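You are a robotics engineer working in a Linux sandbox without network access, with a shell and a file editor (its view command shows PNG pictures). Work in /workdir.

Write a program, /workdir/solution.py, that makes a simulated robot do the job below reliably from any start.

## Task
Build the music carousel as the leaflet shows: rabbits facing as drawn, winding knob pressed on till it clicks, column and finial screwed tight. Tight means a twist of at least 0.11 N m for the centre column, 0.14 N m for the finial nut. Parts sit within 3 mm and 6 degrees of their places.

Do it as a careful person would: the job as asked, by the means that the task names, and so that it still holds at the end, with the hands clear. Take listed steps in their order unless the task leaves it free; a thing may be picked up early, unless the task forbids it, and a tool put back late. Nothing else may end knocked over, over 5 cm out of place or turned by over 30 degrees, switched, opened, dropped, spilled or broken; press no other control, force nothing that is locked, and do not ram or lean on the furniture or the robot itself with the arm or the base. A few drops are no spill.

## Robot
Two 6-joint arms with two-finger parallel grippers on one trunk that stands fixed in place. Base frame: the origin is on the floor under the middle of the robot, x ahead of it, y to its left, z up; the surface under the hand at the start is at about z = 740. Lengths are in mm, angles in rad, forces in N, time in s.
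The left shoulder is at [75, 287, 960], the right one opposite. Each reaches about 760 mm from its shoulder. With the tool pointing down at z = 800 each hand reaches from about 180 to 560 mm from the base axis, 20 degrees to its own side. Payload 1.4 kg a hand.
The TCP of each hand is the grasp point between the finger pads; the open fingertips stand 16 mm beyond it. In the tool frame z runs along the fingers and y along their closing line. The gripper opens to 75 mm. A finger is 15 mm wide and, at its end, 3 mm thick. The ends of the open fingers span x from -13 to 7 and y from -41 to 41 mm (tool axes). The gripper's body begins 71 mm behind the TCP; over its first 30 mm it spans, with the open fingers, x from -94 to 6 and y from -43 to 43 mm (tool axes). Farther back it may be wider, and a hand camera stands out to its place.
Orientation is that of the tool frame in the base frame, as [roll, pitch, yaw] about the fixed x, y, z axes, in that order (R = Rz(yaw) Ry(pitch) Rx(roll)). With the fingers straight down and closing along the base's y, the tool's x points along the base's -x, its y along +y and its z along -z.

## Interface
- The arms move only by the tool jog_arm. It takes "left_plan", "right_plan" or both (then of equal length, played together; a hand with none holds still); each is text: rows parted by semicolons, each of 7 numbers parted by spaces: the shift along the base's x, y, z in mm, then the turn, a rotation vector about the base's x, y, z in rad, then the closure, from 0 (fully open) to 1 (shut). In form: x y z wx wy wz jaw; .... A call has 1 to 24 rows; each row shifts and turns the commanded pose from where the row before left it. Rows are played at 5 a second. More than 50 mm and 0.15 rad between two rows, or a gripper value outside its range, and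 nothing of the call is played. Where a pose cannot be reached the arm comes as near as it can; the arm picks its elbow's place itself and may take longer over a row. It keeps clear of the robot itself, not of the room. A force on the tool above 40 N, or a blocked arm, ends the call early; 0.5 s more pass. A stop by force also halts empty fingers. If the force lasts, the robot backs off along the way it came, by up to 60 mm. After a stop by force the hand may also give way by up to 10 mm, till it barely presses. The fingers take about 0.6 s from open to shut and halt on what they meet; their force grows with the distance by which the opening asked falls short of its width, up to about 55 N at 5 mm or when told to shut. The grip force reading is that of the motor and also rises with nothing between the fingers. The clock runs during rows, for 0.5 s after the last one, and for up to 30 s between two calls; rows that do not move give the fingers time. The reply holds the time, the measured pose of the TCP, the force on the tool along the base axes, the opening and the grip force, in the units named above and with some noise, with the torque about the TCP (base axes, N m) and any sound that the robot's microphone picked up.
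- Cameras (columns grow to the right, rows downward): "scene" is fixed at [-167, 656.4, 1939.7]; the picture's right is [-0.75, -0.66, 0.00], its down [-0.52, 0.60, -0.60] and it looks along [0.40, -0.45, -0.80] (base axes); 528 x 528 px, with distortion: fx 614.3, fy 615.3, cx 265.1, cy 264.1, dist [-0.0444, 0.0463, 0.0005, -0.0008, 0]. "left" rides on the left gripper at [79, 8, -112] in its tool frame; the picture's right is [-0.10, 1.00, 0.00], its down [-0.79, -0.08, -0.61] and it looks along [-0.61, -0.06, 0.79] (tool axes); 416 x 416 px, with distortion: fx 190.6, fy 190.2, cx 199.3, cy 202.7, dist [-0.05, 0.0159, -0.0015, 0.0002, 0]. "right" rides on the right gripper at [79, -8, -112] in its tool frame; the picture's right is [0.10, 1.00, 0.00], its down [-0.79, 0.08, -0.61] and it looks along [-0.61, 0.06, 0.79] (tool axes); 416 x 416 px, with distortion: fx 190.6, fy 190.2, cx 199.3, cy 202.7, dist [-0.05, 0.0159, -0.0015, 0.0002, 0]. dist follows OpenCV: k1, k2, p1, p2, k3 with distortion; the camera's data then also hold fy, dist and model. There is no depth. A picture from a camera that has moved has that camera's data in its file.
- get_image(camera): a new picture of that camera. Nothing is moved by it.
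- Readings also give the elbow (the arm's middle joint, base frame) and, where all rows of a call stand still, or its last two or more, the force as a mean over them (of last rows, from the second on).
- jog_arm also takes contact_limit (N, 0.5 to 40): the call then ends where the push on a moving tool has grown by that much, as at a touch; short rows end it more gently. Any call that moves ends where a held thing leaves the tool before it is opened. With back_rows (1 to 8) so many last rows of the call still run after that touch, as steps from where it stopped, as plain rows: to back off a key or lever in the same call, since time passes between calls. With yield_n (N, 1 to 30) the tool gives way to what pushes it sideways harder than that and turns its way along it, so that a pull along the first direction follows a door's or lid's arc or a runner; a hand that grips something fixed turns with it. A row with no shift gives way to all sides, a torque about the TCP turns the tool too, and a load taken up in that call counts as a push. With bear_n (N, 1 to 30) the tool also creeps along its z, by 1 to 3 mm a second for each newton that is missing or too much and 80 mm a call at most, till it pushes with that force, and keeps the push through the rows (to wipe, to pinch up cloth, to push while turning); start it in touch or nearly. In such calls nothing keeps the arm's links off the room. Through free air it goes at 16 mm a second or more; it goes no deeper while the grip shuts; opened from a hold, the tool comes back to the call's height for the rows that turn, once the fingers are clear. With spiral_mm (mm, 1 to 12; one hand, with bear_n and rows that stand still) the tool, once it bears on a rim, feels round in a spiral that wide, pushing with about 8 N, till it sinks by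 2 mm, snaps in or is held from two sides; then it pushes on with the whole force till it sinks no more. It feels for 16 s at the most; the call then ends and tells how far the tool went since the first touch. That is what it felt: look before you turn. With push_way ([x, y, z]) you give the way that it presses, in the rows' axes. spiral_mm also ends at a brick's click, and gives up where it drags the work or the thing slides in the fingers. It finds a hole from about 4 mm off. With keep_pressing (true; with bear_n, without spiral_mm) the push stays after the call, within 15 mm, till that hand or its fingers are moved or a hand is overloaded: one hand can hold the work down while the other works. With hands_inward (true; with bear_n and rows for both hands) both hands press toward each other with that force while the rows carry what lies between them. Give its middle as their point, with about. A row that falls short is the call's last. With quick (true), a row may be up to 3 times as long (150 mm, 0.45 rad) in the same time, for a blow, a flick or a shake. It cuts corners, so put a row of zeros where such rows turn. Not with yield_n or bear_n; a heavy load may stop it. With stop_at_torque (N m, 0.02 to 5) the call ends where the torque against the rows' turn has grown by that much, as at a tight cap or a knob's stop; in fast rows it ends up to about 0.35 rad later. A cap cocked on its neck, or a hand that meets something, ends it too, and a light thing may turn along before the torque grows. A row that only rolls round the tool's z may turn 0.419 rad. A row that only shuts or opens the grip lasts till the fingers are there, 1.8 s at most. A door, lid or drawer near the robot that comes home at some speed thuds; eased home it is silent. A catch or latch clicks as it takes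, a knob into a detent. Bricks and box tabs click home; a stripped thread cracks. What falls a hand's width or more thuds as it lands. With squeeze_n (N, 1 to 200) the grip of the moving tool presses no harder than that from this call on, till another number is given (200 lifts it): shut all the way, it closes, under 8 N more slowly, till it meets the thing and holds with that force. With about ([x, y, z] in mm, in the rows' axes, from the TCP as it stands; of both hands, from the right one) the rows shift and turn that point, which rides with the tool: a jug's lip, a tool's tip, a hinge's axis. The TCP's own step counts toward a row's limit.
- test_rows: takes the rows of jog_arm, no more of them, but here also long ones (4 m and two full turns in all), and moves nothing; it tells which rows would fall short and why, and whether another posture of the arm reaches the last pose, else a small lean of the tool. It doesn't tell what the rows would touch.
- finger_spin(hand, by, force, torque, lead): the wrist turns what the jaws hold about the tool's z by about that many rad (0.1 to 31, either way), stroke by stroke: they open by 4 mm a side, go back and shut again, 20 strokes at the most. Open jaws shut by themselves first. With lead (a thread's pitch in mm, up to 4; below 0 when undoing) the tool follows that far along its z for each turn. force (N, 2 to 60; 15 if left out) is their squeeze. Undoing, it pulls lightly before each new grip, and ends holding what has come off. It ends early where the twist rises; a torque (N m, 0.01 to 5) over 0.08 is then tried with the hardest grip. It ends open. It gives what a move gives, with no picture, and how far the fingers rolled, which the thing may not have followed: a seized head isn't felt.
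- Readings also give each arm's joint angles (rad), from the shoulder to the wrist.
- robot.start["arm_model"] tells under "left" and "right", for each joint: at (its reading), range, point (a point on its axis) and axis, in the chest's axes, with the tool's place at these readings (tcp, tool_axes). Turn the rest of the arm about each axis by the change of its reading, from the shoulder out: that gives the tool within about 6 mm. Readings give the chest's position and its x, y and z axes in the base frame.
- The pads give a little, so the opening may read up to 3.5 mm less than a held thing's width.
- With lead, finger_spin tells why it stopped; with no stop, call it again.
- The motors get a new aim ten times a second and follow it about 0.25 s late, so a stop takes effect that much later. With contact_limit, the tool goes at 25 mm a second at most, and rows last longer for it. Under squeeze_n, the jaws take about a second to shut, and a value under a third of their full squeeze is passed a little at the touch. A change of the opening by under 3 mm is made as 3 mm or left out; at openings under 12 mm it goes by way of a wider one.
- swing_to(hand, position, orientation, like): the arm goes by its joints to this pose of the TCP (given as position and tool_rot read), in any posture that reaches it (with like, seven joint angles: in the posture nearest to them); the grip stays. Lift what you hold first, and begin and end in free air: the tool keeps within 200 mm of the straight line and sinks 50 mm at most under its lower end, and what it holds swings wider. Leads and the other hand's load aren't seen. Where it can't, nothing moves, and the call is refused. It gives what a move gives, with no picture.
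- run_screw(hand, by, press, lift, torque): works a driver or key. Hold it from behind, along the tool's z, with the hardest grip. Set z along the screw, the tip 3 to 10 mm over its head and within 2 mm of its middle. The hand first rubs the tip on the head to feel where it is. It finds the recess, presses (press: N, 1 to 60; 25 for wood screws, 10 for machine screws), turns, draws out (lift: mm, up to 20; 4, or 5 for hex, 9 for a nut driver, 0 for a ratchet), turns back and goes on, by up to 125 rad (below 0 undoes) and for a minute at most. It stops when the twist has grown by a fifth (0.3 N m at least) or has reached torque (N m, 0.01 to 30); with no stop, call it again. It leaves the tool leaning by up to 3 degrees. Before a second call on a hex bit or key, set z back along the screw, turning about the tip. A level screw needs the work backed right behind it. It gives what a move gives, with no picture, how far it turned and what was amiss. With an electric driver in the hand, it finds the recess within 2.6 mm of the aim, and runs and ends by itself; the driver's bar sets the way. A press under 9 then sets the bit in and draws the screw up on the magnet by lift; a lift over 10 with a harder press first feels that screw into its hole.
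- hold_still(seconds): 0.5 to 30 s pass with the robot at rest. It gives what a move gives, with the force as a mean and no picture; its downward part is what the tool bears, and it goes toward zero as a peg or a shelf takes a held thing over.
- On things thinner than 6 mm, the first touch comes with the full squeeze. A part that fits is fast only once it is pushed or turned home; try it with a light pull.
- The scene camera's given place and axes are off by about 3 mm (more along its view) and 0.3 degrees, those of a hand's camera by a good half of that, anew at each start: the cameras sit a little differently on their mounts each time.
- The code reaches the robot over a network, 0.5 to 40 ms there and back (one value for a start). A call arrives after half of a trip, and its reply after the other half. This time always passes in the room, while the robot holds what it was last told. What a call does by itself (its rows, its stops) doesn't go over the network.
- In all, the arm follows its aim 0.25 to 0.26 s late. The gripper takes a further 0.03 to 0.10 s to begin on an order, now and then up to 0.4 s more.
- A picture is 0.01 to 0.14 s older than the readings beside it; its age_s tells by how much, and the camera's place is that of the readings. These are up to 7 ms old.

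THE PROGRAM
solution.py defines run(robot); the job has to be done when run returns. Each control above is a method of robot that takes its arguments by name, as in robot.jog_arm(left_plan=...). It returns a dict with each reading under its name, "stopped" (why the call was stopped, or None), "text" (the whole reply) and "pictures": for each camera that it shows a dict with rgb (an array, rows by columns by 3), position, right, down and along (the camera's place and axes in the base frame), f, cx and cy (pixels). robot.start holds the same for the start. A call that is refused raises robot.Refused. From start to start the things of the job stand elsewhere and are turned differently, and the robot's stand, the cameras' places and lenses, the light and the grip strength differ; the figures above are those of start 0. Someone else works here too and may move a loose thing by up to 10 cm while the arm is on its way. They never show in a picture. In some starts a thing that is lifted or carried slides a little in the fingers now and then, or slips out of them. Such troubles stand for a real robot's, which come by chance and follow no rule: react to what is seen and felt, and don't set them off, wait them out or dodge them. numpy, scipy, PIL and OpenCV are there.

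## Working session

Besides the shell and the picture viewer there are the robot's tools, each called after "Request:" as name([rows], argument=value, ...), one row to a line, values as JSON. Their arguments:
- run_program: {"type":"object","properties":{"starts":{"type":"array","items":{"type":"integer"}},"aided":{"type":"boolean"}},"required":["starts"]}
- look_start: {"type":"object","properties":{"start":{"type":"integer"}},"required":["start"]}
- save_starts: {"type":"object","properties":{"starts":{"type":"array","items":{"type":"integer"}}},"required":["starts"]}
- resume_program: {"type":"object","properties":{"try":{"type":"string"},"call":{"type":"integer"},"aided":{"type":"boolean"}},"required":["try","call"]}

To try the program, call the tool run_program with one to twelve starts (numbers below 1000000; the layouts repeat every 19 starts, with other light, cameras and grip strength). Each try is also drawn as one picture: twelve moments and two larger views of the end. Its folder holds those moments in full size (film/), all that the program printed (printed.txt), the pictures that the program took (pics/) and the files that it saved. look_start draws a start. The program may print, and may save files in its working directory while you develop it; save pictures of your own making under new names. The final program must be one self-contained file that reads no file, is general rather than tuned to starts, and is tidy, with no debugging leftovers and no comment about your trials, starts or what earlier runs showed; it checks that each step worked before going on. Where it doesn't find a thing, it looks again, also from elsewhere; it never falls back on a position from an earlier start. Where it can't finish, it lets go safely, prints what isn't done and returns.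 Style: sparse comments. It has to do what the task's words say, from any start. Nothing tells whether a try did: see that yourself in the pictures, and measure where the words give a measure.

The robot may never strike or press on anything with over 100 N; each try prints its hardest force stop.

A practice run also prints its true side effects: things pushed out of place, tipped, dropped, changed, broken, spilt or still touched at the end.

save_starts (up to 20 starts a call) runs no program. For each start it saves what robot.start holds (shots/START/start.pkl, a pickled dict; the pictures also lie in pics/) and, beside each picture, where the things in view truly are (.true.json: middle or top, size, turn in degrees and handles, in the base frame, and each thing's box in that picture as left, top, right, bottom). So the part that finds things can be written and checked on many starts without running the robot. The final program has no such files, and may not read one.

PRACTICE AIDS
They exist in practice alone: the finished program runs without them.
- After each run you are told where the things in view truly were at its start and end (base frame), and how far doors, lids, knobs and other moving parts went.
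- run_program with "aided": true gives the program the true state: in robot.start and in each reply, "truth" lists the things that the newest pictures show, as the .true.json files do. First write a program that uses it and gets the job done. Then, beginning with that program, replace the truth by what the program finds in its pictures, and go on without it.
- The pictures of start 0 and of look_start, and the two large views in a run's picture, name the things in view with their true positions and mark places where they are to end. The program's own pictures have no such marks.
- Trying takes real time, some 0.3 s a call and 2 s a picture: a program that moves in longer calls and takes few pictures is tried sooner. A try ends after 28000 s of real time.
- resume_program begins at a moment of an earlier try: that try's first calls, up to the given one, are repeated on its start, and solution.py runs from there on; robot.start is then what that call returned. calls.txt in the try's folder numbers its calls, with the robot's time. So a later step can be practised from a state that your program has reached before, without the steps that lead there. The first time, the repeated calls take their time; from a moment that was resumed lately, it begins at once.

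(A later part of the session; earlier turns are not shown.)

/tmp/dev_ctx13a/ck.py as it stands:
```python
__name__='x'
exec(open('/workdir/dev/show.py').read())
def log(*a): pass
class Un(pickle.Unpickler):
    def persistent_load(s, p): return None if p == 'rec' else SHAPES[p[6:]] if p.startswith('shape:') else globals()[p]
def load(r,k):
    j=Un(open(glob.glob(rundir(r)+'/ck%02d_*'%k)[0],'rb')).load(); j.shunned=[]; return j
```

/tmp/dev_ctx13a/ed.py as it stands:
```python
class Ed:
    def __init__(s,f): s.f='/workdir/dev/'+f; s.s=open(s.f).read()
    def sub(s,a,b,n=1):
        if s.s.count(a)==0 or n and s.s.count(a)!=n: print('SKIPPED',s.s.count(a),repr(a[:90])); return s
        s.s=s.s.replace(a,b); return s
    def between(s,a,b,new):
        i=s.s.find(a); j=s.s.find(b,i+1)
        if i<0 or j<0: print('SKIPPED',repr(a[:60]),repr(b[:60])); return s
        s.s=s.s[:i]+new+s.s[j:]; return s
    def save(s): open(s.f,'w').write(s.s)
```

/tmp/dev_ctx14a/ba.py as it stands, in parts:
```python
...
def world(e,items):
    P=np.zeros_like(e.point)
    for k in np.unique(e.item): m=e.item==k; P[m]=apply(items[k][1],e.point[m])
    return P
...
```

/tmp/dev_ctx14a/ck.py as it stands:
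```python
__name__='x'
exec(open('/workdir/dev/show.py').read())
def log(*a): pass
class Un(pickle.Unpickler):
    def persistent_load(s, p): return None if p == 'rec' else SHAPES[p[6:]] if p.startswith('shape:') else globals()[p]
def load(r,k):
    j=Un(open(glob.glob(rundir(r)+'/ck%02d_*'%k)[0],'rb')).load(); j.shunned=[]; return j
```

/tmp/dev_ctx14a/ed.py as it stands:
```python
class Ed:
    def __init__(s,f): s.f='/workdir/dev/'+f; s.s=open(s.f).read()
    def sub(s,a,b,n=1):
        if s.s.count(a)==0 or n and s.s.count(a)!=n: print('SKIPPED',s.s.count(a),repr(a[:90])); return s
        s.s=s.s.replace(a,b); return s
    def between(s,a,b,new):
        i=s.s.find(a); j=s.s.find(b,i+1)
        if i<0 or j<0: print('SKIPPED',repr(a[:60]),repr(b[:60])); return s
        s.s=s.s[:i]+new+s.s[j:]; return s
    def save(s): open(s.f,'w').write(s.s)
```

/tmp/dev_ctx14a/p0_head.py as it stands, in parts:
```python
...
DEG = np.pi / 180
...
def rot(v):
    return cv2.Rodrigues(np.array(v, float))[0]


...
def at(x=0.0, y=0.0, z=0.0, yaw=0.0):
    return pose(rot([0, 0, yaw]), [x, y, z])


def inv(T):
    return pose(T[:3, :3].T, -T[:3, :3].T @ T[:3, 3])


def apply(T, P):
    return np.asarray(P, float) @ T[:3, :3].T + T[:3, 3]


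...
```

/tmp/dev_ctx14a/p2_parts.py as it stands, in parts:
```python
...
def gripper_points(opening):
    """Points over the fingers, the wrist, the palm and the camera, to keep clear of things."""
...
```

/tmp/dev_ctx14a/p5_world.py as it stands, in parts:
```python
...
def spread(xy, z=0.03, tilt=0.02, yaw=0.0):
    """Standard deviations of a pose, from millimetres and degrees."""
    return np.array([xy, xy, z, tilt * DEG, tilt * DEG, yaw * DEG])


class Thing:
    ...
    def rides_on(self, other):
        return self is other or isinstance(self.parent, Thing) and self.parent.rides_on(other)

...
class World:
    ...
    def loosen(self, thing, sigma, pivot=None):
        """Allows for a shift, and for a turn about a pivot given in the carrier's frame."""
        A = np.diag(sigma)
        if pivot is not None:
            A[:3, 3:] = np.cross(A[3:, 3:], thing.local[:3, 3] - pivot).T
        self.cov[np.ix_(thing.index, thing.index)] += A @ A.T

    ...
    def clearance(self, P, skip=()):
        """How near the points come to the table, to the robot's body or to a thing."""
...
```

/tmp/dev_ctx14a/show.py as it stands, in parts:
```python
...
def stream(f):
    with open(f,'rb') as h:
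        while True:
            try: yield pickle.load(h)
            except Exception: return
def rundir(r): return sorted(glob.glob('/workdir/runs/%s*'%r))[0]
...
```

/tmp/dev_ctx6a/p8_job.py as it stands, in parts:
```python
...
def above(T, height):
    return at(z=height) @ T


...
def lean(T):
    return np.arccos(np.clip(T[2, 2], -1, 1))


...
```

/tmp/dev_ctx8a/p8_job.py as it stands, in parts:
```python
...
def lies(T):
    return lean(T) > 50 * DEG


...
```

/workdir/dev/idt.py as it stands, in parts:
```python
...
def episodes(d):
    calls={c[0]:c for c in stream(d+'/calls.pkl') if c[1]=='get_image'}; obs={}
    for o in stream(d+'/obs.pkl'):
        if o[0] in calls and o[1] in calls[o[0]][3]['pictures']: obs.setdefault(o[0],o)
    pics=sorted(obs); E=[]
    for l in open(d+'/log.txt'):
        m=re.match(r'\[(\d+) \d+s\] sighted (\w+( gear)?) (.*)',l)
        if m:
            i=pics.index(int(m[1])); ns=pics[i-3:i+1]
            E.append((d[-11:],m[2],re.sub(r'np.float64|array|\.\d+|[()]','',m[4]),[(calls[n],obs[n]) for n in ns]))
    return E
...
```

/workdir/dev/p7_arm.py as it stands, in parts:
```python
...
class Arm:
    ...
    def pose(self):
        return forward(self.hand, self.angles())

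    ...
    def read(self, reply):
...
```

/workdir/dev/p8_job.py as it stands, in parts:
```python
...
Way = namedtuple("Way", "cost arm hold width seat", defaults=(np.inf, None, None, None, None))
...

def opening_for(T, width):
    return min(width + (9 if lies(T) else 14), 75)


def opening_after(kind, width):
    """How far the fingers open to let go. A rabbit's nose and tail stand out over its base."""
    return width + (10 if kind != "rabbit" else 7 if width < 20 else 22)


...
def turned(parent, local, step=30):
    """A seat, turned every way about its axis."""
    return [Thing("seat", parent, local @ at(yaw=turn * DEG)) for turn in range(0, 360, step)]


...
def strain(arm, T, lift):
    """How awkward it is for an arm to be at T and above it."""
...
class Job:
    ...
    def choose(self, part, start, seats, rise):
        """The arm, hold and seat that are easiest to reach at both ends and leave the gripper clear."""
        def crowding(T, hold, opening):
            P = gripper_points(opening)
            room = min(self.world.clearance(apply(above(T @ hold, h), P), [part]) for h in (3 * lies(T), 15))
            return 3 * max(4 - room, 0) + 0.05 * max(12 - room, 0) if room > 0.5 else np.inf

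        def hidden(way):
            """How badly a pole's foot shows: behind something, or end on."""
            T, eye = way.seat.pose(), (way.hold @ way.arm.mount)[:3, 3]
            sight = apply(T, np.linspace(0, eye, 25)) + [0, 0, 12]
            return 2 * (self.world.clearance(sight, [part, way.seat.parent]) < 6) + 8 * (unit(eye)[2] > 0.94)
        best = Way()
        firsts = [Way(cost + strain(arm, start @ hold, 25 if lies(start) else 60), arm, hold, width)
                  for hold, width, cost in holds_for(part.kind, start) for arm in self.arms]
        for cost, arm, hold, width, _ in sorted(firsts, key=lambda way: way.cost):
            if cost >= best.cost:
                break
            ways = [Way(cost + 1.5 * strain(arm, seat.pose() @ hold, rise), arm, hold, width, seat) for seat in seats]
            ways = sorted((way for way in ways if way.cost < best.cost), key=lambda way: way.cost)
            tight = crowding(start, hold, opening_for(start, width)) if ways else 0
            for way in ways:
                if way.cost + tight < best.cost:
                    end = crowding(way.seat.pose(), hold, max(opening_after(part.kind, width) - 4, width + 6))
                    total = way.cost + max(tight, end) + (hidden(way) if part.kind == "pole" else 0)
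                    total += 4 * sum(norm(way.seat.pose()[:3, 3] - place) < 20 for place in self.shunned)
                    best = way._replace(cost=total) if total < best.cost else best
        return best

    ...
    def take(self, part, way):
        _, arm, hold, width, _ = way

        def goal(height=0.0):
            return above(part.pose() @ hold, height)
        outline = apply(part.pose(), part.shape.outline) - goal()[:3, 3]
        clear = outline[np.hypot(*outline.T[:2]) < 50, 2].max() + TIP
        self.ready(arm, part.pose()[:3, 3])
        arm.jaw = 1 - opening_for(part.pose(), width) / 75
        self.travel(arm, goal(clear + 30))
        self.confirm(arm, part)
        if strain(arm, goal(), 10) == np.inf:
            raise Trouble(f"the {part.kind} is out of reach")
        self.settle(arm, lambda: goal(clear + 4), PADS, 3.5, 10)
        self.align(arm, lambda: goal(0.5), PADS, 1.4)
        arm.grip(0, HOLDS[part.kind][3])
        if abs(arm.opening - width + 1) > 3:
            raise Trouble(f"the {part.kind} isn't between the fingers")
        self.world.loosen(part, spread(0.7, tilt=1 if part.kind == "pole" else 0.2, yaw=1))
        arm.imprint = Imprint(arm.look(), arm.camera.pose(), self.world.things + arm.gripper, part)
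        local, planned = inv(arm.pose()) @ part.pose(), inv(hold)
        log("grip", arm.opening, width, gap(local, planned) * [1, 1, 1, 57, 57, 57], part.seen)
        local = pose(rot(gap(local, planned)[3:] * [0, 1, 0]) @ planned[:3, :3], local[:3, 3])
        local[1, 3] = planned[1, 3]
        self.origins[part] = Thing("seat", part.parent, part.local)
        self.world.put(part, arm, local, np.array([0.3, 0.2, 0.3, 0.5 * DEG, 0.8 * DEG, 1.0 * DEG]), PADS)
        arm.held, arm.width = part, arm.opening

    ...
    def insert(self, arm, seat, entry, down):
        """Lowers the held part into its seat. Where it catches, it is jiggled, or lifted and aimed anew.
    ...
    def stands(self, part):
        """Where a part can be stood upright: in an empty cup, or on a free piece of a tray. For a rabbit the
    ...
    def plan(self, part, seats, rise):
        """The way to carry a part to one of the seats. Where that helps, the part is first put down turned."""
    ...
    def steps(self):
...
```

Request:
run_program(starts=[185,186,187,188,189,190,191,192])

```text
start 185: the program ran to its end; ended at 1503 s after 786 calls; force stops 0; side effects: none; picture: runs/041_start185/film.png
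truly, at the start (base frame, mm): music box case middle [556.0, 27.0, 785.0], turned -86.0 degrees; clockwork movement middle [394.0, 218.0, 773.0], turned -85.0 degrees; small gear middle [392.0, 293.0, 752.0], turned -85.0 degrees; large gear middle [390.0, 378.0, 752.0], turned -85.0 degrees; carousel deck middle [544.0, 397.0, 756.0], turned -85.0 degrees; carousel turntable middle [584.0, -223.0, 754.0], turned -91.0 degrees; little tree middle [518.0, 234.0, 769.0], turned -85.0 degrees; little tree middle [588.0, 240.0, 769.0], turned -85.0 degrees; wooden rabbit middle [465.0, -191.0, 768.0], turned -91.0 degrees; brass pole middle [400.0, -191.0, 779.0], turned -91.0 degrees; wooden rabbit middle [464.0, -256.0, 768.0], turned -91.0 degrees; brass pole middle [399.0, -246.0, 779.0], turned -91.0 degrees; wooden rabbit middle [463.0, -321.0, 768.0], turned -91.0 degrees; brass pole middle [398.0, -301.0, 779.0], turned -91.0 degrees; wooden rabbit middle [462.0, -386.0, 768.0], turned -91.0 degrees; brass pole middle [398.0, -356.0, 779.0], turned -91.0 degrees
truly, at the end (base frame, mm): music box case middle [353.0, -10.0, 785.0], turned -81.0 degrees; carousel deck middle [353.0, -10.0, 789.0], turned -81.0 degrees; carousel turntable middle [356.0, -30.0, 809.0], turned -86.0 degrees; little tree middle [359.0, 66.0, 813.0], turned -111.0 degrees; little tree middle [399.0, 51.0, 813.0], turned -110.0 degrees; wooden rabbit middle [321.0, -32.0, 829.0], turned -86.0 degrees; brass pole middle [399.0, -191.0, 779.0], turned -91.0 degrees; wooden rabbit middle [358.0, -66.0, 829.0], turned 4.0 degrees; brass pole middle [398.0, -246.0, 779.0], turned -91.0 degrees; wooden rabbit middle [392.0, -28.0, 829.0], turned 94.0 degrees; brass pole middle [398.0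, -301.0, 779.0], turned -91.0 degrees; wooden rabbit middle [354.0, 5.0, 829.0], turned -176.0 degrees; brass pole middle [397.0, -356.0, 779.0], turned -91.0 degrees; striped canopy middle [582.0, -368.0, 762.0], turned -91.0 degrees; winding knob middle [316.0, 43.0, 801.0], turned -172.0 degrees; centre column middle [356.0, -30.0, 867.0], turned -21.0 degrees

start 186: the program ran to its end; ended at 1354 s after 654 calls; force stops 0; side effects: none; picture: runs/041_start186/film.png
truly, at the start (base frame, mm): music box case middle [528.0, 46.0, 785.0], turned -96.0 degrees; clockwork movement middle [384.0, 241.0, 773.0], turned -93.0 degrees; small gear middle [393.0, 315.0, 752.0], turned -93.0 degrees; large gear middle [403.0, 400.0, 752.0], turned -93.0 degrees; carousel deck middle [558.0, 396.0, 756.0], turned -93.0 degrees; carousel turntable middle [590.0, -230.0, 754.0], turned -90.0 degrees; little tree middle [509.0, 239.0, 769.0], turned -93.0 degrees; little tree middle [579.0, 235.0, 769.0], turned -93.0 degrees; wooden rabbit middle [470.0, -200.0, 768.0], turned -90.0 degrees; brass pole middle [405.0, -200.0, 779.0], turned -90.0 degrees; wooden rabbit middle [470.0, -265.0, 768.0], turned -90.0 degrees; brass pole middle [405.0, -255.0, 779.0], turned -90.0 degrees; wooden rabbit middle [470.0, -330.0, 768.0], turned -90.0 degrees; brass pole middle [405.0, -310.0, 779.0], turned -90.0 degrees; wooden rabbit middle [470.0, -395.0, 768.0], turned -90.0 degrees; brass pole middle [405.0, -365.0, 779.0], turned -90.0 degrees
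truly, at the end (base frame, mm): music box case middle [342.0, -12.0, 785.0], turned -91.0 degrees; carousel deck middle [342.0, -11.0, 789.0], turned -91.0 degrees; carousel turntable middle [342.0, -32.0, 809.0], turned -94.0 degrees; little tree middle [361.0, 63.0, 813.0], turned -121.0 degrees; little tree middle [398.0, 41.0, 813.0], turned -120.0 degrees; wooden rabbit middle [306.0, -29.0, 829.0], turned -93.0 degrees; brass pole middle [405.0, -200.0, 779.0], turned -90.0 degrees; wooden rabbit middle [339.0, -68.0, 829.0], turned -4.0 degrees; brass pole middle [405.0, -255.0, 779.0], turned -90.0 degrees; wooden rabbit middle [377.0, -35.0, 829.0], turned 86.0 degrees; brass pole middle [405.0, -310.0, 779.0], turned -90.0 degrees; wooden rabbit middle [344.0, 4.0, 829.0], turned 176.0 degrees; brass pole middle [405.0, -365.0, 779.0], turned -90.0 degrees; striped canopy middle [590.0, -375.0, 762.0], turned -90.0 degrees; winding knob middle [314.0, 47.0, 801.0], turned 179.0 degrees; centre column middle [342.0, -32.0, 867.0], turned -31.0 degrees

start 187: the program ran to its end; ended at 1310 s after 683 calls; force stops 0; side effects: none; picture: runs/041_start187/film.png
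truly, at the start (base frame, mm): music box case middle [456.0, -311.0, 785.0], turned -102.0 degrees; clockwork movement middle [335.0, -123.0, 773.0], turned -90.0 degrees; small gear middle [340.0, -48.0, 752.0], turned -90.0 degrees; large gear middle [344.0, 37.0, 752.0], turned -90.0 degrees; carousel deck middle [499.0, 43.0, 756.0], turned -90.0 degrees; carousel turntable middle [545.0, -554.0, 754.0], turned -90.0 degrees; little tree middle [460.0, -117.0, 769.0], turned -90.0 degrees; little tree middle [530.0, -117.0, 769.0], turned -90.0 degrees; wooden rabbit middle [425.0, -523.0, 768.0], turned -90.0 degrees; brass pole middle [360.0, -523.0, 779.0], turned -90.0 degrees; wooden rabbit middle [424.0, -588.0, 768.0], turned -90.0 degrees; brass pole middle [359.0, -578.0, 779.0], turned -90.0 degrees; wooden rabbit middle [424.0, -653.0, 768.0], turned -90.0 degrees; brass pole middle [359.0, -633.0, 779.0], turned -90.0 degrees; wooden rabbit middle [423.0, -718.0, 768.0], turned -90.0 degrees; brass pole middle [359.0, -688.0, 779.0], turned -90.0 degrees
truly, at the end (base frame, mm): music box case middle [456.0, -311.0, 785.0], turned -102.0 degrees; clockwork movement middle [440.0, -249.0, 776.0], turned -102.0 degrees; small gear middle [445.0, -280.0, 773.0], turned -102.0 degrees; large gear middle [452.0, -331.0, 773.0], turned -111.0 degrees; carousel deck middle [456.0, -311.0, 789.0], turned -102.0 degrees; carousel turntable middle [452.0, -331.0, 809.0], turned -104.0 degrees; little tree middle [488.0, -242.0, 813.0], turned -102.0 degrees; little tree middle [520.0, -271.0, 813.0], turned -101.0 degrees; wooden rabbit middle [417.0, -322.0, 829.0], turned -104.0 degrees; brass pole middle [360.0, -522.0, 779.0], turned -91.0 degrees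; wooden rabbit middle [443.0, -366.0, 829.0], turned -14.0 degrees; brass pole middle [360.0, -577.0, 779.0], turned -91.0 degrees; wooden rabbit middle [486.0, -341.0, 829.0], turned 76.0 degrees; brass pole middle [362.0, -635.0, 779.0], turned -88.0 degrees; wooden rabbit middle [461.0, -297.0, 829.0], turned 166.0 degrees; brass pole middle [359.0, -687.0, 779.0], turned -91.0 degrees

start 188: the program ran to its end; ended at 2157 s after 996 calls; force stops 0; side effects: none; picture: runs/041_start188/film.png
truly, at the start (base frame, mm): music box case middle [546.0, 37.0, 785.0], turned -97.0 degrees; clockwork movement middle [371.0, 242.0, 773.0], turned -96.0 degrees; small gear middle [385.0, 316.0, 752.0], turned -96.0 degrees; large gear middle [399.0, 400.0, 752.0], turned -96.0 degrees; carousel deck middle [554.0, 388.0, 756.0], turned -96.0 degrees; carousel turntable middle [591.0, -206.0, 754.0], turned -89.0 degrees; little tree middle [566.0, 225.0, 769.0], turned -96.0 degrees; wooden rabbit middle [470.0, -178.0, 768.0], turned -89.0 degrees; brass pole middle [406.0, -179.0, 779.0], turned -89.0 degrees; wooden rabbit middle [472.0, -243.0, 768.0], turned -89.0 degrees; brass pole middle [407.0, -234.0, 779.0], turned -89.0 degrees; wooden rabbit middle [473.0, -308.0, 768.0], turned -89.0 degrees; brass pole middle [408.0, -289.0, 779.0], turned -89.0 degrees; wooden rabbit middle [474.0, -373.0, 768.0], turned -89.0 degrees; brass pole middle [409.0, -344.0, 779.0], turned -89.0 degrees; striped canopy middle [594.0, -351.0, 762.0], turned -89.0 degrees
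truly, at the end (base frame, mm): music box case middle [348.0, -8.0, 785.0], turned -91.0 degrees; carousel deck middle [348.0, -8.0, 789.0], turned -91.0 degrees; carousel turntable middle [347.0, -28.0, 809.0], turned -75.0 degrees; little tree middle [368.0, 66.0, 813.0], turned -121.0 degrees; little tree middle [405.0, 43.0, 813.0], turned -122.0 degrees; wooden rabbit middle [313.0, -37.0, 829.0], turned -75.0 degrees; brass pole middle [391.0, -177.0, 779.0], turned -88.0 degrees; wooden rabbit middle [356.0, -62.0, 829.0], turned 15.0 degrees; brass pole middle [389.0, -232.0, 779.0], turned -84.0 degrees; wooden rabbit middle [382.0, -18.0, 829.0], turned 105.0 degrees; brass pole middle [396.0, -287.0, 779.0], turned -88.0 degrees; wooden rabbit middle [472.0, -368.0, 768.0], turned -87.0 degrees; brass pole middle [398.0, -342.0, 779.0], turned -87.0 degrees; striped canopy middle [584.0, -344.0, 762.0], turned -87.0 degrees; winding knob middle [321.0, 51.0, 801.0], turned 179.0 degrees; centre column middle [348.0, -28.0, 867.0], turned -32.0 degrees
given up there is no way to carry the rabbit

start 189: the program ran to its end; ended at 1254 s after 624 calls; force stops 0; side effects: none; picture: runs/041_start189/film.png
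truly, at the start (base frame, mm): music box case middle [530.0, 14.0, 785.0], turned -90.0 degrees; clockwork movement middle [377.0, 243.0, 773.0], turned -96.0 degrees; small gear middle [390.0, 317.0, 752.0], turned -96.0 degrees; large gear middle [404.0, 401.0, 752.0], turned -96.0 degrees; carousel deck middle [559.0, 389.0, 756.0], turned -96.0 degrees; carousel turntable middle [589.0, -213.0, 754.0], turned -89.0 degrees; little tree middle [502.0, 234.0, 769.0], turned -96.0 degrees; little tree middle [571.0, 227.0, 769.0], turned -96.0 degrees; wooden rabbit middle [469.0, -186.0, 768.0], turned -89.0 degrees; brass pole middle [404.0, -187.0, 779.0], turned -89.0 degrees; wooden rabbit middle [470.0, -251.0, 768.0], turned -89.0 degrees; brass pole middle [405.0, -242.0, 779.0], turned -89.0 degrees; wooden rabbit middle [472.0, -316.0, 768.0], turned -89.0 degrees; brass pole middle [406.0, -297.0, 779.0], turned -89.0 degrees; wooden rabbit middle [473.0, -381.0, 768.0], turned -89.0 degrees; brass pole middle [407.0, -352.0, 779.0], turned -89.0 degrees
truly, at the end (base frame, mm): music box case middle [341.0, -5.0, 785.0], turned -84.0 degrees; carousel deck middle [342.0, -5.0, 789.0], turned -84.0 degrees; carousel turntable middle [343.0, -25.0, 809.0], turned -82.0 degrees; little tree middle [352.0, 70.0, 813.0], turned -115.0 degrees; little tree middle [391.0, 52.0, 813.0], turned -114.0 degrees; wooden rabbit middle [308.0, -30.0, 829.0], turned -81.0 degrees; brass pole middle [401.0, -187.0, 779.0], turned -89.0 degrees; wooden rabbit middle [348.0, -61.0, 829.0], turned 8.0 degrees; brass pole middle [402.0, -243.0, 779.0], turned -89.0 degrees; wooden rabbit middle [379.0, -20.0, 829.0], turned 98.0 degrees; brass pole middle [404.0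, -297.0, 779.0], turned -89.0 degrees; wooden rabbit middle [339.0, 10.0, 829.0], turned -172.0 degrees; brass pole middle [405.0, -352.0, 779.0], turned -89.0 degrees; striped canopy middle [591.0, -358.0, 762.0], turned -89.0 degrees; winding knob middle [306.0, 50.0, 801.0], turned -174.0 degrees; centre column middle [343.0, -25.0, 867.0], turned -27.0 degrees

start 190: the program ran to its end; ended at 1848 s after 695 calls; force stops 0; side effects: none; picture: runs/041_start190/film.png
truly, at the start (base frame, mm): music box case middle [549.0, 12.0, 785.0], turned -64.0 degrees; clockwork movement middle [373.0, 220.0, 773.0], turned -82.0 degrees; small gear middle [368.0, 295.0, 752.0], turned -82.0 degrees; large gear middle [361.0, 380.0, 752.0], turned -82.0 degrees; carousel deck middle [514.0, 406.0, 756.0], turned -82.0 degrees; carousel turntable middle [595.0, -226.0, 754.0], turned -91.0 degrees; little tree middle [496.0, 242.0, 769.0], turned -82.0 degrees; little tree middle [565.0, 251.0, 769.0], turned -82.0 degrees; wooden rabbit middle [476.0, -194.0, 768.0], turned -91.0 degrees; brass pole middle [411.0, -193.0, 779.0], turned -91.0 degrees; wooden rabbit middle [475.0, -259.0, 768.0], turned -91.0 degrees; brass pole middle [410.0, -248.0, 779.0], turned -91.0 degrees; wooden rabbit middle [474.0, -324.0, 768.0], turned -91.0 degrees; brass pole middle [409.0, -303.0, 779.0], turned -91.0 degrees; wooden rabbit middle [473.0, -389.0, 768.0], turned -91.0 degrees; brass pole middle [409.0, -358.0, 779.0], turned -91.0 degrees
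truly, at the end (base frame, mm): music box case middle [358.0, -2.0, 785.0], turned -60.0 degrees; carousel deck middle [357.0, -1.0, 789.0], turned -60.0 degrees; carousel turntable middle [367.0, -19.0, 809.0], turned -56.0 degrees; little tree middle [336.0, 72.0, 813.0], turned -124.0 degrees; little tree middle [379.0, 71.0, 813.0], turned -122.0 degrees; wooden rabbit middle [470.0, -195.0, 771.0], turned 96.0 degrees; wooden rabbit middle [387.0, -48.0, 829.0], turned 34.0 degrees; brass pole middle [412.0, -249.0, 779.0], turned -91.0 degrees; wooden rabbit middle [397.0, 1.0, 829.0], turned 123.0 degrees; brass pole middle [411.0, -304.0, 779.0], turned -91.0 degrees; wooden rabbit middle [483.0, -389.0, 768.0], turned -90.0 degrees; brass pole middle [410.0, -359.0, 779.0], turned -91.0 degrees; striped canopy middle [595.0, -372.0, 762.0], turned -91.0 degrees; winding knob middle [305.0, 35.0, 801.0], turned -149.0 degrees; centre column middle [368.0, -19.0, 867.0], turned -31.0 degrees; finial nut middle [504.0, -440.0, 758.0], turned -91.0 degrees
given up the right arm doesn't get to where it should
given up there is no way to carry the rabbit

start 191: the program ran to its end; ended at 1714 s after 836 calls; force stops 0; side effects: none; picture: runs/041_start191/film.png
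truly, at the start (base frame, mm): music box case middle [525.0, 95.0, 785.0], turned -83.0 degrees; clockwork movement middle [399.0, 280.0, 773.0], turned -89.0 degrees; small gear middle [402.0, 355.0, 752.0], turned -89.0 degrees; large gear middle [405.0, 440.0, 752.0], turned -89.0 degrees; carousel deck middle [560.0, 449.0, 756.0], turned -89.0 degrees; carousel turntable middle [590.0, -180.0, 754.0], turned -90.0 degrees; little tree middle [524.0, 288.0, 769.0], turned -89.0 degrees; little tree middle [594.0, 289.0, 769.0], turned -89.0 degrees; wooden rabbit middle [470.0, -150.0, 768.0], turned -90.0 degrees; brass pole middle [405.0, -150.0, 779.0], turned -90.0 degrees; wooden rabbit middle [470.0, -215.0, 768.0], turned -90.0 degrees; brass pole middle [405.0, -205.0, 779.0], turned -90.0 degrees; wooden rabbit middle [470.0, -280.0, 768.0], turned -90.0 degrees; brass pole middle [405.0, -260.0, 779.0], turned -90.0 degrees; wooden rabbit middle [470.0, -345.0, 768.0], turned -90.0 degrees; brass pole middle [405.0, -315.0, 779.0], turned -90.0 degrees
truly, at the end (base frame, mm): music box case middle [351.0, -4.0, 785.0], turned -75.0 degrees; carousel deck middle [351.0, -4.0, 789.0], turned -75.0 degrees; carousel turntable middle [356.0, -24.0, 809.0], turned -80.0 degrees; little tree middle [350.0, 72.0, 813.0], turned -135.0 degrees; little tree middle [391.0, 60.0, 813.0], turned -135.0 degrees; wooden rabbit middle [321.0, -29.0, 829.0], turned -80.0 degrees; brass pole middle [404.0, -150.0, 779.0], turned -90.0 degrees; wooden rabbit middle [362.0, -59.0, 829.0], turned 10.0 degrees; brass pole middle [404.0, -205.0, 779.0], turned -90.0 degrees; wooden rabbit middle [392.0, -18.0, 829.0], turned 100.0 degrees; brass pole middle [404.0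, -260.0, 779.0], turned -90.0 degrees; wooden rabbit middle [351.0, 12.0, 829.0], turned -170.0 degrees; brass pole middle [404.0, -315.0, 779.0], turned -90.0 degrees; striped canopy middle [590.0, -325.0, 762.0], turned -90.0 degrees; winding knob middle [309.0, 45.0, 801.0], turned -166.0 degrees; centre column middle [356.0, -24.0, 867.0], turned -46.0 degrees

start 192: the program ran to its end; ended at 1778 s after 787 calls; force stops 0; side effects: none; picture: runs/041_start192/film.png
truly, at the start (base frame, mm): music box case middle [530.0, 33.0, 785.0], turned -91.0 degrees; clockwork movement middle [356.0, 254.0, 773.0], turned -103.0 degrees; small gear middle [378.0, 326.0, 752.0], turned -103.0 degrees; large gear middle [402.0, 408.0, 752.0], turned -103.0 degrees; carousel deck middle [554.0, 378.0, 756.0], turned -103.0 degrees; carousel turntable middle [596.0, -237.0, 754.0], turned -92.0 degrees; little tree middle [479.0, 231.0, 769.0], turned -103.0 degrees; little tree middle [547.0, 215.0, 769.0], turned -103.0 degrees; wooden rabbit middle [477.0, -203.0, 768.0], turned -92.0 degrees; brass pole middle [412.0, -201.0, 779.0], turned -92.0 degrees; wooden rabbit middle [475.0, -268.0, 768.0], turned -92.0 degrees; brass pole middle [410.0, -256.0, 779.0], turned -92.0 degrees; wooden rabbit middle [473.0, -333.0, 768.0], turned -92.0 degrees; brass pole middle [409.0, -311.0, 779.0], turned -92.0 degrees; wooden rabbit middle [471.0, -398.0, 768.0], turned -92.0 degrees; brass pole middle [407.0, -366.0, 779.0], turned -92.0 degrees
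truly, at the end (base frame, mm): music box case middle [356.0, -9.0, 785.0], turned -85.0 degrees; carousel deck middle [357.0, -9.0, 789.0], turned -85.0 degrees; carousel turntable middle [358.0, -30.0, 809.0], turned -87.0 degrees; little tree middle [368.0, 66.0, 813.0], turned -142.0 degrees; little tree middle [407.0, 47.0, 813.0], turned -144.0 degrees; wooden rabbit middle [322.0, -31.0, 829.0], turned -87.0 degrees; brass pole middle [412.0, -201.0, 779.0], turned -92.0 degrees; wooden rabbit middle [360.0, -65.0, 829.0], turned 3.0 degrees; brass pole middle [411.0, -256.0, 779.0], turned -92.0 degrees; wooden rabbit middle [394.0, -28.0, 829.0], turned 93.0 degrees; brass pole middle [409.0, -311.0, 779.0], turned -92.0 degrees; wooden rabbit middle [356.0, 6.0, 829.0], turned -177.0 degrees; brass pole middle [407.0, -366.0, 779.0], turned -92.0 degrees; striped canopy middle [592.0, -382.0, 762.0], turned -92.0 degrees; winding knob middle [323.0, 46.0, 801.0], turned -175.0 degrees; centre column middle [358.0, -29.0, 867.0], turned -27.0 degrees
```

```bash
cd /workdir; for s in 185 186 187 188 189 190 191 192; do echo "== $s"; grep -E "TROUBLE|GIVEN|sighted|==== step 1[0-3]" runs/041_start$s/log.txt | sed -n '/step 10/,$p' | sed 's/array//g; s/np.float64//g; s/TROUBLE the rabbit has slipped out/SLIP/; s/==== step \([0-9]*\).*/STEP \1/' | sed -E 's/([0-9])\.[0-9]+/\1/g; s/ +/ /g; s/ [0-9]+s\]/]/' | tr '\n' '|' | cut -c1-1700; echo; done
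```

```text
== 185
[362] STEP 10|[380] SLIP |[393] sighted rabbit (([ 460, -199, 769]), (10))|[424] STEP 11|[439] SLIP |[451] sighted rabbit (([ 457, -260 , 767]), (3))|[473] STEP 12|[489] SLIP |[501] sighted rabbit (([ 428, -321, 753]), (98))|[535] sighted rabbit (([ 531, -262, 749]), (90))|[566] sighted rabbit (([ 304, -102, 811]), (2))|[600] STEP 13|[619] SLIP |[632] sighted rabbit (([ 434, -383, 754]), (101))|[702] sighted rabbit (([ 475, -210, 754]), (77))|[734] sighted rabbit (([ 303, -101, 812]), (4))|

== 186
[309] STEP 10|[322] SLIP |[335] sighted rabbit (([ 442, -203, 754]), (100))|[367] sighted rabbit (([272, -70, 793 ]), (88))|[367] TROUBLE there is no way to carry the rabbit |[378] sighted rabbit (([272 , -70, 793 ]), (89))|[423] sighted rabbit (([401, 273, 749]), (91))|[461] sighted rabbit (([276, 69. , 811]), (0))|[488] STEP 11|[503] SLIP |[515] sighted rabbit (([ 461, -271, 768]), (3))|[545] STEP 12|[559] SLIP |[571] sighted rabbit (([ 460, -336, 767]), (0))|[599] STEP 13|[616] SLIP |[629] sighted rabbit (([ 459 , -401, 767]), (1))|

== 187
[323] STEP 10|[336] SLIP |[350] sighted rabbit (([ 382, -606, 750]), (90))|[381] sighted rabbit (([ 360, -106, 749]), (91))|[415] sighted rabbit (([ 425, -214, 811]), (2))|[438] STEP 11|[450] SLIP |[464] sighted rabbit (([ 429, -590, 767]), (0))|[489] STEP 12|[505] SLIP |[519] sighted rabbit (([ 426, -685, 762]), (75))|[557] sighted rabbit (([ 420, -214, 811]), (1))|[585] STEP 13|[604] SLIP |[618] sighted rabbit (([ 431, -724, 775]), (1))|[654] sighted rabbit (([ 359, -106, 768]), (2))|

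== 188
[417] STEP 10|[436] SLIP |[449] sighted rabbit (([ 432, -180, 753]), (97))|[481] sighted rabbit (([275, -87, 811]), (2))|[510] STEP 11|[527] SLIP |[541] sighted rabbit (([ 453, -245, 768]), (22))|[636] TROUBLE the rabbit doesn't go in |[664] sighted rabbit (([ 453, -245, 768]), (22))|[710] STEP 12|[722] SLIP |[734] sighted rabbit False|[742] sighted rabbit (([ 463, -334, 763]), (92))|[846] sighted rabbit (([274, -91, 811]), (1))|[880] STEP 13|[894] SLIP |[907] sighted rabbit (([ 458, -371, 767 ]), (23))|[907] TROUBLE there is no way to carry the rabbit |[918] sighted rabbit False|[926] sighted rabbit (([ 458, -371, 767]), (23))|[926] TROUBLE there is no way to carry the rabbit |[936] sighted rabbit (([ 458, -371 , 767]), (23))|[936] TROUBLE there is no way to carry the rabbit |[947] sighted rabbit False|[955] sighted rabbit (([ 458, -371, 767]), (23))|[955] TROUBLE there is no way to carry the rabbit |[966] sighted rabbit False|[974] sighted rabbit (([ 458, -371, 767]), (23))|[974] TROUBLE there is no way to carry the rabbit |[985] sighted rabbit (([ 458, -371, 767]), (23))|[985] TROUBLE there is no way to carry the rabbit |[996] sighted rabbit (([ 458, -371 , 767]), (24))|[996] TROUBLE there is no way to carry the rabbit |[996] GIVEN UP there is no way to carry the rabbit|

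== 189
[361] STEP 10|[373] SLIP |[386] sighted rabbit (([ 477, -182. , 767]), (1))|[418] STEP 11|[430] SLIP |[442] sighted rabbit (([ 479, -247, 767 ]), (1))|[465] STEP 12|[477] SLIP |[489] sighted rabbit (([ 510, -321, 752]), (97))|[522] sighted rabbit (([ 525, -219, 749]), (90))|[551] sighted rabbit (([293, -91, 810]), (0))|[572] STEP 13|[584] SLIP |[597] sighted rabbit (([ 483, -376, 767]), (1))|

== 190
[315] STEP 10|[332] SLIP |[345] sighted rabbit (([ 467. , -186, 767]), (34))|[352] TROUBLE the right arm doesn't get to where it should |[364] sighted rabbit (([ 467, -187, 766]), (33))|[371] TROUBLE the right arm doesn't get to where it should |[383] sighted rabbit (([ 467, -187, 766 ]), (33))|[390] TROUBLE the right arm doesn't get to where it should |[402] sighted rabbit (([ 468, -187, 766]), (33))|[409] TROUBLE the right arm doesn't get to where it should |[421] sighted rabbit (([ 468, -187, 766]), (32))|[428] TROUBLE the right arm doesn't get to where it should |[440] sighted rabbit (([ 468, -188, 767]), (31))|[447] TROUBLE the right arm doesn't get to where it should |[459] sighted rabbit (([ 468, -189 , 768]), (30))|[466] TROUBLE the right arm doesn't get to where it should |[466] GIVEN UP the right arm doesn't get to where it should|[467] STEP 11|[479] SLIP |[491] sighted rabbit (([ 477 , -252, 767]), (2))|[511] STEP 12|[527] SLIP |[540] sighted rabbit (([ 470, -316, 768]), (22))|[547] TROUBLE the right arm doesn't get to where it should |[559] sighted rabbit (([ 470, -316, 767]), (22))|[566] TROUBLE the right arm doesn't get to where it should |[578] sighted rabbit (([ 478, -316 , 767]), (2))|[602] STEP 13|[615] SLIP |[628] sighted rabbit (([ 486, -381, 767]), (24))|[628] TROUBLE there is no way to carry the rabbit |[639] sighted rabbit (([ 486, -381, 767]),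 (24))|[639] TROUBLE there is no way to carry the rabbit |[650] sighted rabbit (([ 486 , -381, 767]), (24))|[650] TROUBLE there is no way to carry the rabbit |[661] sighted rabbit (([ 486, -381, 767 ]), (24))|[661] TROUBLE there is no way to carry the rabbit |[672] sighted rabbit (([ 486 , -381, 767]), (24))|[

== 191
[376] STEP 10|[390] SLIP |[403] sighted rabbit (([ 442, -163, 753]), (101))|[439] sighted rabbit (([ 509, -195, 749]), (90))|[470] sighted rabbit (([ 311, -102, 811]), (3))|[516] STEP 11|[529] SLIP |[541] sighted rabbit (([ 444, -219, 754]), (101))|[570] sighted rabbit (([ 540, -221, 749]), (89))|[608] sighted rabbit (([ 309, -102, 811]), (1))|[644] sighted rabbit (([ 537, -219, 767]), (0))|[669] STEP 12|[685] SLIP |[697] sighted rabbit (([ 455, -289, 769]), (23))|[721] STEP 13|[733] SLIP |[746] sighted rabbit (([ 436 , -319, 750]), (89))|[777] sighted rabbit (([ 509, -218, 749]), (89))|[808] sighted rabbit (([ 310 , -102, 811]), (3))|

== 192
[356] STEP 10|[368] SLIP |[381] sighted rabbit (([ 479, -195, 767]), (2))|[412] STEP 11|[429] SLIP |[441] sighted rabbit (([ 479 , -288 , 753]), (100))|[480] sighted rabbit (([ 552, -262, 749]), (90))|[517] sighted rabbit (([302. , -91, 811]), (0))|[547] STEP 12|[559] SLIP |[571] sighted rabbit (([ 451, -350, 750 ]), (89))|[571] TROUBLE there is no way to carry the rabbit |[582] sighted rabbit (([ 451, -350, 750]), (89))|[582] TROUBLE there is no way to carry the rabbit |[592] sighted rabbit (([ 451, -350, 750]), (89))|[592] TROUBLE there is no way to carry the rabbit |[602] sighted rabbit (([ 451, -350, 750]), (89))|[602] TROUBLE there is no way to carry the rabbit |[612] sighted rabbit (([ 451, -350, 750]), (89))|[612] TROUBLE there is no way to carry the rabbit |[622] sighted rabbit (([ 451, -350, 750]), (89))|[658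] sighted rabbit (([ 555, -260, 749]), (90))|[686] sighted rabbit (([305, -90, 812]), (5))|[733] STEP 13|[748] SLIP |[761] sighted rabbit (([ 479, -390, 767]), (1))|
```

```bash
cd /workdir && cp /tmp/final_c.py solution.py && cmp solution.py dev/final_039.txt && cmp solution.py runs/039_start169/solution.py && echo restored
```

```text
restored
```

Request:
save_starts(starts=[176])

```text
shots/176: start.pkl, pics/000_scene.true.json, pics/000_right.true.json, pics/000_left.true.json
```

```bash
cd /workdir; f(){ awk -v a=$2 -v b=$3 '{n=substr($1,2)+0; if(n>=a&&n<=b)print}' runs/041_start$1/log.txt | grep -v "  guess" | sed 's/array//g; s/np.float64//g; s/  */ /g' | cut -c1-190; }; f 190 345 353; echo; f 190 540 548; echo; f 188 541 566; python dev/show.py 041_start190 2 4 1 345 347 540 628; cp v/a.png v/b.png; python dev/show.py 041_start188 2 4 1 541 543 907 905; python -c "
import cv2,numpy as np
a,b=cv2.imread('v/b.png'),cv2.imread('v/a.png'); cv2.imwrite('v/a.png',np.vstack([a,b]))"
```

```text
[345 590s] sighted rabbit (([ 467. , -186.87, 767.27]), (34.605985527208546))
[345 590s] way rabbit 9.67 right [-10.4 0.6 0.6 2.1 0. 0.5 -1.1] [-6.9 0.9 0.6 1.7 0.9 0.1 -1.2]
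[348 626s] seen rabbit 0.65 74.97 0.84
[349 629s] settle [ 1.1 -0.84 1.95]
[350 630s] settle [ 0.24 1.92 -21.35]
[351 632s] settle [ -0.12 2.16 -21.23]
[352 634s] settle [ -0.19 2.36 -21.4 ]
[352 634s] TROUBLE the right arm doesn't get to where it should 

[540 1264s] sighted rabbit (([ 470.67, -316.86, 768.03]), (22.600767364839783))
[540 1264s] way rabbit 11.28 right [18.1 -0.1 0.5 2.1 0.2 -0.4 -1.7] [21. 0. 1. 1.1 1. -0.4 -1.5]
[543 1298s] seen rabbit 0.51 69.12 0.75
[544 1301s] settle [0.34 2.17 2.32]
[545 1303s] settle [ -1.28 0.74 -22.95]
[546 1305s] settle [ -1.72 0.52 -22.91]
[547 1306s] settle [ -3.23 0.57 -23.73]
[547 1306s] TROUBLE the right arm doesn't get to where it should 

[541 1003s] sighted rabbit (([ 453.63, -245.71, 768.15]), (22.976206249249874))
[541 1003s] way rabbit 12.87 right [9.8 0.1 0.4 2.2 0.1 0.2 1.7] [14.1 0.7 0.3 2. 0.6 0.1 0.7]
[543 1031s] seen rabbit 0.77 122.12 0.7
[544 1033s] settle [-0.59 0.33 1.59]
[545 1035s] settle [-0.04 0.19 1.73]
[546 1035s] align [0.82 0.05 2.06]
[548 1037s] grip 9.2 10 [-0.85 0.37 -1.61 -0.32 -0.61 -0.2 ] 0.59
[550 1040s] held 0.46 99.5 [-1.12 0.22 -1.56 -0.26 -1.08 -0.13] 9.2
[553 1048s] held 0.42 91.26 [-1.05 -0.04 -1.54 0.1 -1.07 -0.43] 9.3
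[554 1050s] settle [-0.01 0.3 1.94]
[555 1051s] settle [0.09 0.3 1.72]
[556 1052s] settle [0.82 0.9 0.78]
[557 1052s] align [1.11 1.07 0.99]
[558 1054s] settle [1.57 0.41 0.77]
[559 1055s] settle [ 0.59 -0.48 0.85]
[560 1056s] settle [-0.09 -0.39 0.53]
[561 1056s] stays rabbit 29.92 42.97 102.15 [ 1.17 -0.29 4.5 0.33 0.44 -1.26]
[561 1056s] align [0.24 0.03 0.89]
[562 1060s] entered [1.52 0.67 6.02] level 7
[563 1064s] jiggled [2.27 0.43 6.16]
[564 1064s] down [0.18 0.68 7.41] 0.45 (([-0.54, 3.09, 3.03]), 0.6)
[566 1067s] settle [0.48 1.3 0.26]
[345, 540, 628]
[541, 543, 905, 907]
```

View /workdir/v/a.png

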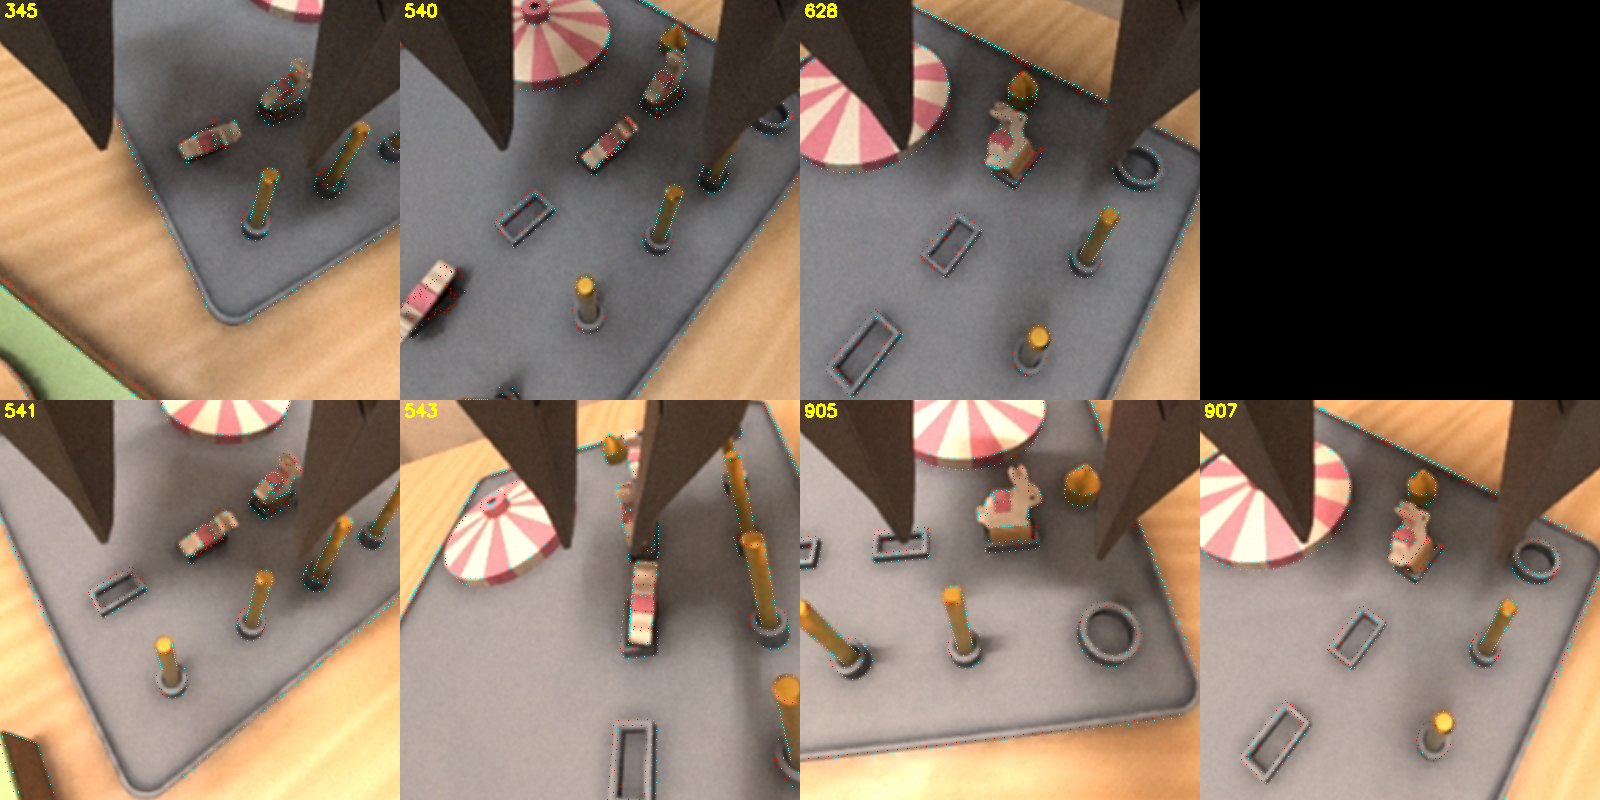

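```bash
cd /workdir && python - <<'EOF'
import sys; sys.path.insert(0,'dev')
from ed import Ed
e=Ed('p8_job.py')
e.sub('''def opening_for(T, width):
    return min(width + (9 if lies(T) else 14), 75)
''','''def roll_of(kind, T):
    """How far a standing rabbit leans to its side."""
    return np.arctan2(T[2, 1], T[2, 2]) if kind == "rabbit" and not lies(T) else 0.0


def righted(kind, T):
    """A part's pose once the fingers have closed on it: they set a rabbit upright on its foot."""
    return T @ pose(rot([-roll_of(kind, T), 0, 0]), np.zeros(3))


def opening_for(kind, T, width):
    return min(width + (9 if lies(T) else 14) + 80 * abs(np.sin(roll_of(kind, T))), 75)
''')
e.sub('''        def crowding(T, hold, opening):
            P = gripper_points(opening)
            room = min(self.world.clearance(apply(above(T @ hold, h), P), [part]) for h in (3 * lies(T), 15))
            return 3 * max(4 - room, 0) + 0.05 * max(12 - room, 0) if room > 0.5 else np.inf
''','''        def crowding(T, hold, opening, least):
            P = gripper_points(opening)
            room = min(self.world.clearance(apply(above(T @ hold, h), P), [part]) for h in (3 * lies(T), 15))
            return 3 * max(4 - room, 0) + 0.05 * max(12 - room, 0) + 40 * (room < 0.5) if room > least else np.inf
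''')
e.sub('''        best = Way()
        firsts = [Way(cost + strain(arm, start @ hold, 25 if lies(start) else 60), arm, hold, width)
''','''        best, stance = Way(), righted(part.kind, start)
        firsts = [Way(cost + strain(arm, stance @ hold, 25 if lies(start) else 60), arm, hold, width)
''')
e.sub("tight = crowding(start, hold, opening_for(start, width)) if ways else 0","tight = crowding(stance, hold, opening_for(part.kind, start, width), -1.5) if ways else 0")
e.sub("max(opening_after(part.kind, width) - 4, width + 6))","max(opening_after(part.kind, width) - 4, width + 6), 0.5)")
e.sub('''        _, arm, hold, width, _ = way

        def goal(height=0.0):
            return above(part.pose() @ hold, height)
        outline = apply(part.pose(), part.shape.outline) - goal()[:3, 3]
''','''        _, arm, hold, width, _ = way
        axes = np.eye(3) if lies(part.pose()) else righted(part.kind, part.pose())[:3, :3]

        def goal(height=0.0):
            return at(*height * axes[:, 2]) @ righted(part.kind, part.pose()) @ hold
        outline = (apply(part.pose(), part.shape.outline) - goal()[:3, 3]) @ axes
''')
e.sub("arm.jaw = 1 - opening_for(part.pose(), width) / 75","arm.jaw = 1 - opening_for(part.kind, part.pose(), width) / 75")
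e.sub('''        self.world.loosen(part, spread(0.7, tilt=1 if part.kind == "pole" else 0.2, yaw=1))
''','''        self.world.loosen(part, abs(roll_of(part.kind, part.local)) * spread(5, 4, 6, 8))
        self.world.loosen(part, spread(0.7, tilt=1 if part.kind == "pole" else 0.2, yaw=1))
        part.local = righted(part.kind, part.local)
''')
e.save()
EOF
cat > dev/nw.py <<'EOF'
# nw.py RUN step call : plan from a recorded state
exec(open('/workdir/dev/ck.py').read())
for a in sys.argv[1:]:
    r,k,n=a.split(':'); j=load('041_start'+r,int(k)); st=[o for o in stream(rundir('041_start'+r)+'/obs.pkl') if o[0]==int(n)][-1][4]
    step,part,parent,local=list(j.steps())[int(k)]
    for t,(kd,T,_,_) in zip(j.world.things,st['things']):
        if t is part: t.parent=None
    for t,(kd,T,_,_) in sorted(zip(j.world.things,st['things']),key=lambda x:sum(x[0].rides_on(o) for o in j.world.things)):
        t.local=T if t.parent is None else inv(t.parent.pose())@T
    j.put_by=lambda p,w: print('  put by',round(w.cost,1),w.arm.hand,w.seat.pose()[:3,3])
    t0=time.time(); seats=j.stands(part) if lies(part.pose()) else turned(parent,local,360)
    print(a,part.pose()[:3,3],round(lean(part.pose())/DEG),round(roll_of(part.kind,part.pose())/DEG))
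    try: print('  direct',round(j.plan(part,seats,30).cost,1))
    except Trouble as t: print('  ',t)
    print('  %.0f s'%(time.time()-t0))
EOF
grep -n "opening_for" dev/p8_job.py; python dev/nw.py 192:12:571 186:10:367 188:13:907 190:10:345 190:13:628 188:11:541
```

```text
54:def opening_for(kind, T, width):
312:            tight = crowding(stance, hold, opening_for(part.kind, start, width), -1.5) if ways else 0
342:        arm.jaw = 1 - opening_for(part.kind, part.pose(), width) / 75
192:12:571 [ 445.4  -332.88  750.06] 68 0
   there is no way to carry the rabbit
  12 s
186:10:367 [300.87 -75.91 791.44] 80 0
   there is no way to carry the rabbit
  20 s
188:13:907 [ 482.75 -387.9   766.38] 98 0
  direct 12.9
  2 s
190:10:345 [ 464.68 -207.19  767.38] 97 0
   there is no way to carry the rabbit
  1 s
190:13:628 [ 490.71 -403.92  776.85] 103 0
  direct 4.0
  1 s
188:11:541 [ 462.27 -244.17  747.44] 23 23
  direct 2.8
  0 s
```

```bash
cd /workdir && sed -i 's/if o\[0\]==int(n)\]\[-1\]\[4\]/if o[0]>int(n)][0][4]/' dev/nw.py && python dev/nw.py 192:12:571 192:12:582 186:10:367 188:13:907 190:10:345 190:13:628 190:12:540
```

```text
192:12:571 [ 444.74 -328.78  750.34] 89 0
  put by 71.6 right [ 562.23 -282.45  750.32]
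   there is no way to carry the rabbit
  33 s
192:12:582 [ 444.9  -328.71  750.27] 89 0
  put by 70.2 right [ 562.04 -282.49  750.32]
   there is no way to carry the rabbit
  31 s
186:10:367 [272.68 -92.86 793.59] 89 0
  put by 19.4 left [422.4  273.53 750.44]
   there is no way to carry the rabbit
  127 s
188:13:907 [ 449.88 -371.33  747.2 ] 23 -23
  direct 5.5
  1 s
190:10:345 [ 479.67 -189.05  748.75] 35 35
  direct 3.2
  1 s
190:13:628 [ 477.11 -381.44  747.08] 25 -25
  direct 5.1
  0 s
190:12:540 [ 479.8  -318.46  747.12] 23 23
  direct 4.4
  1 s
```

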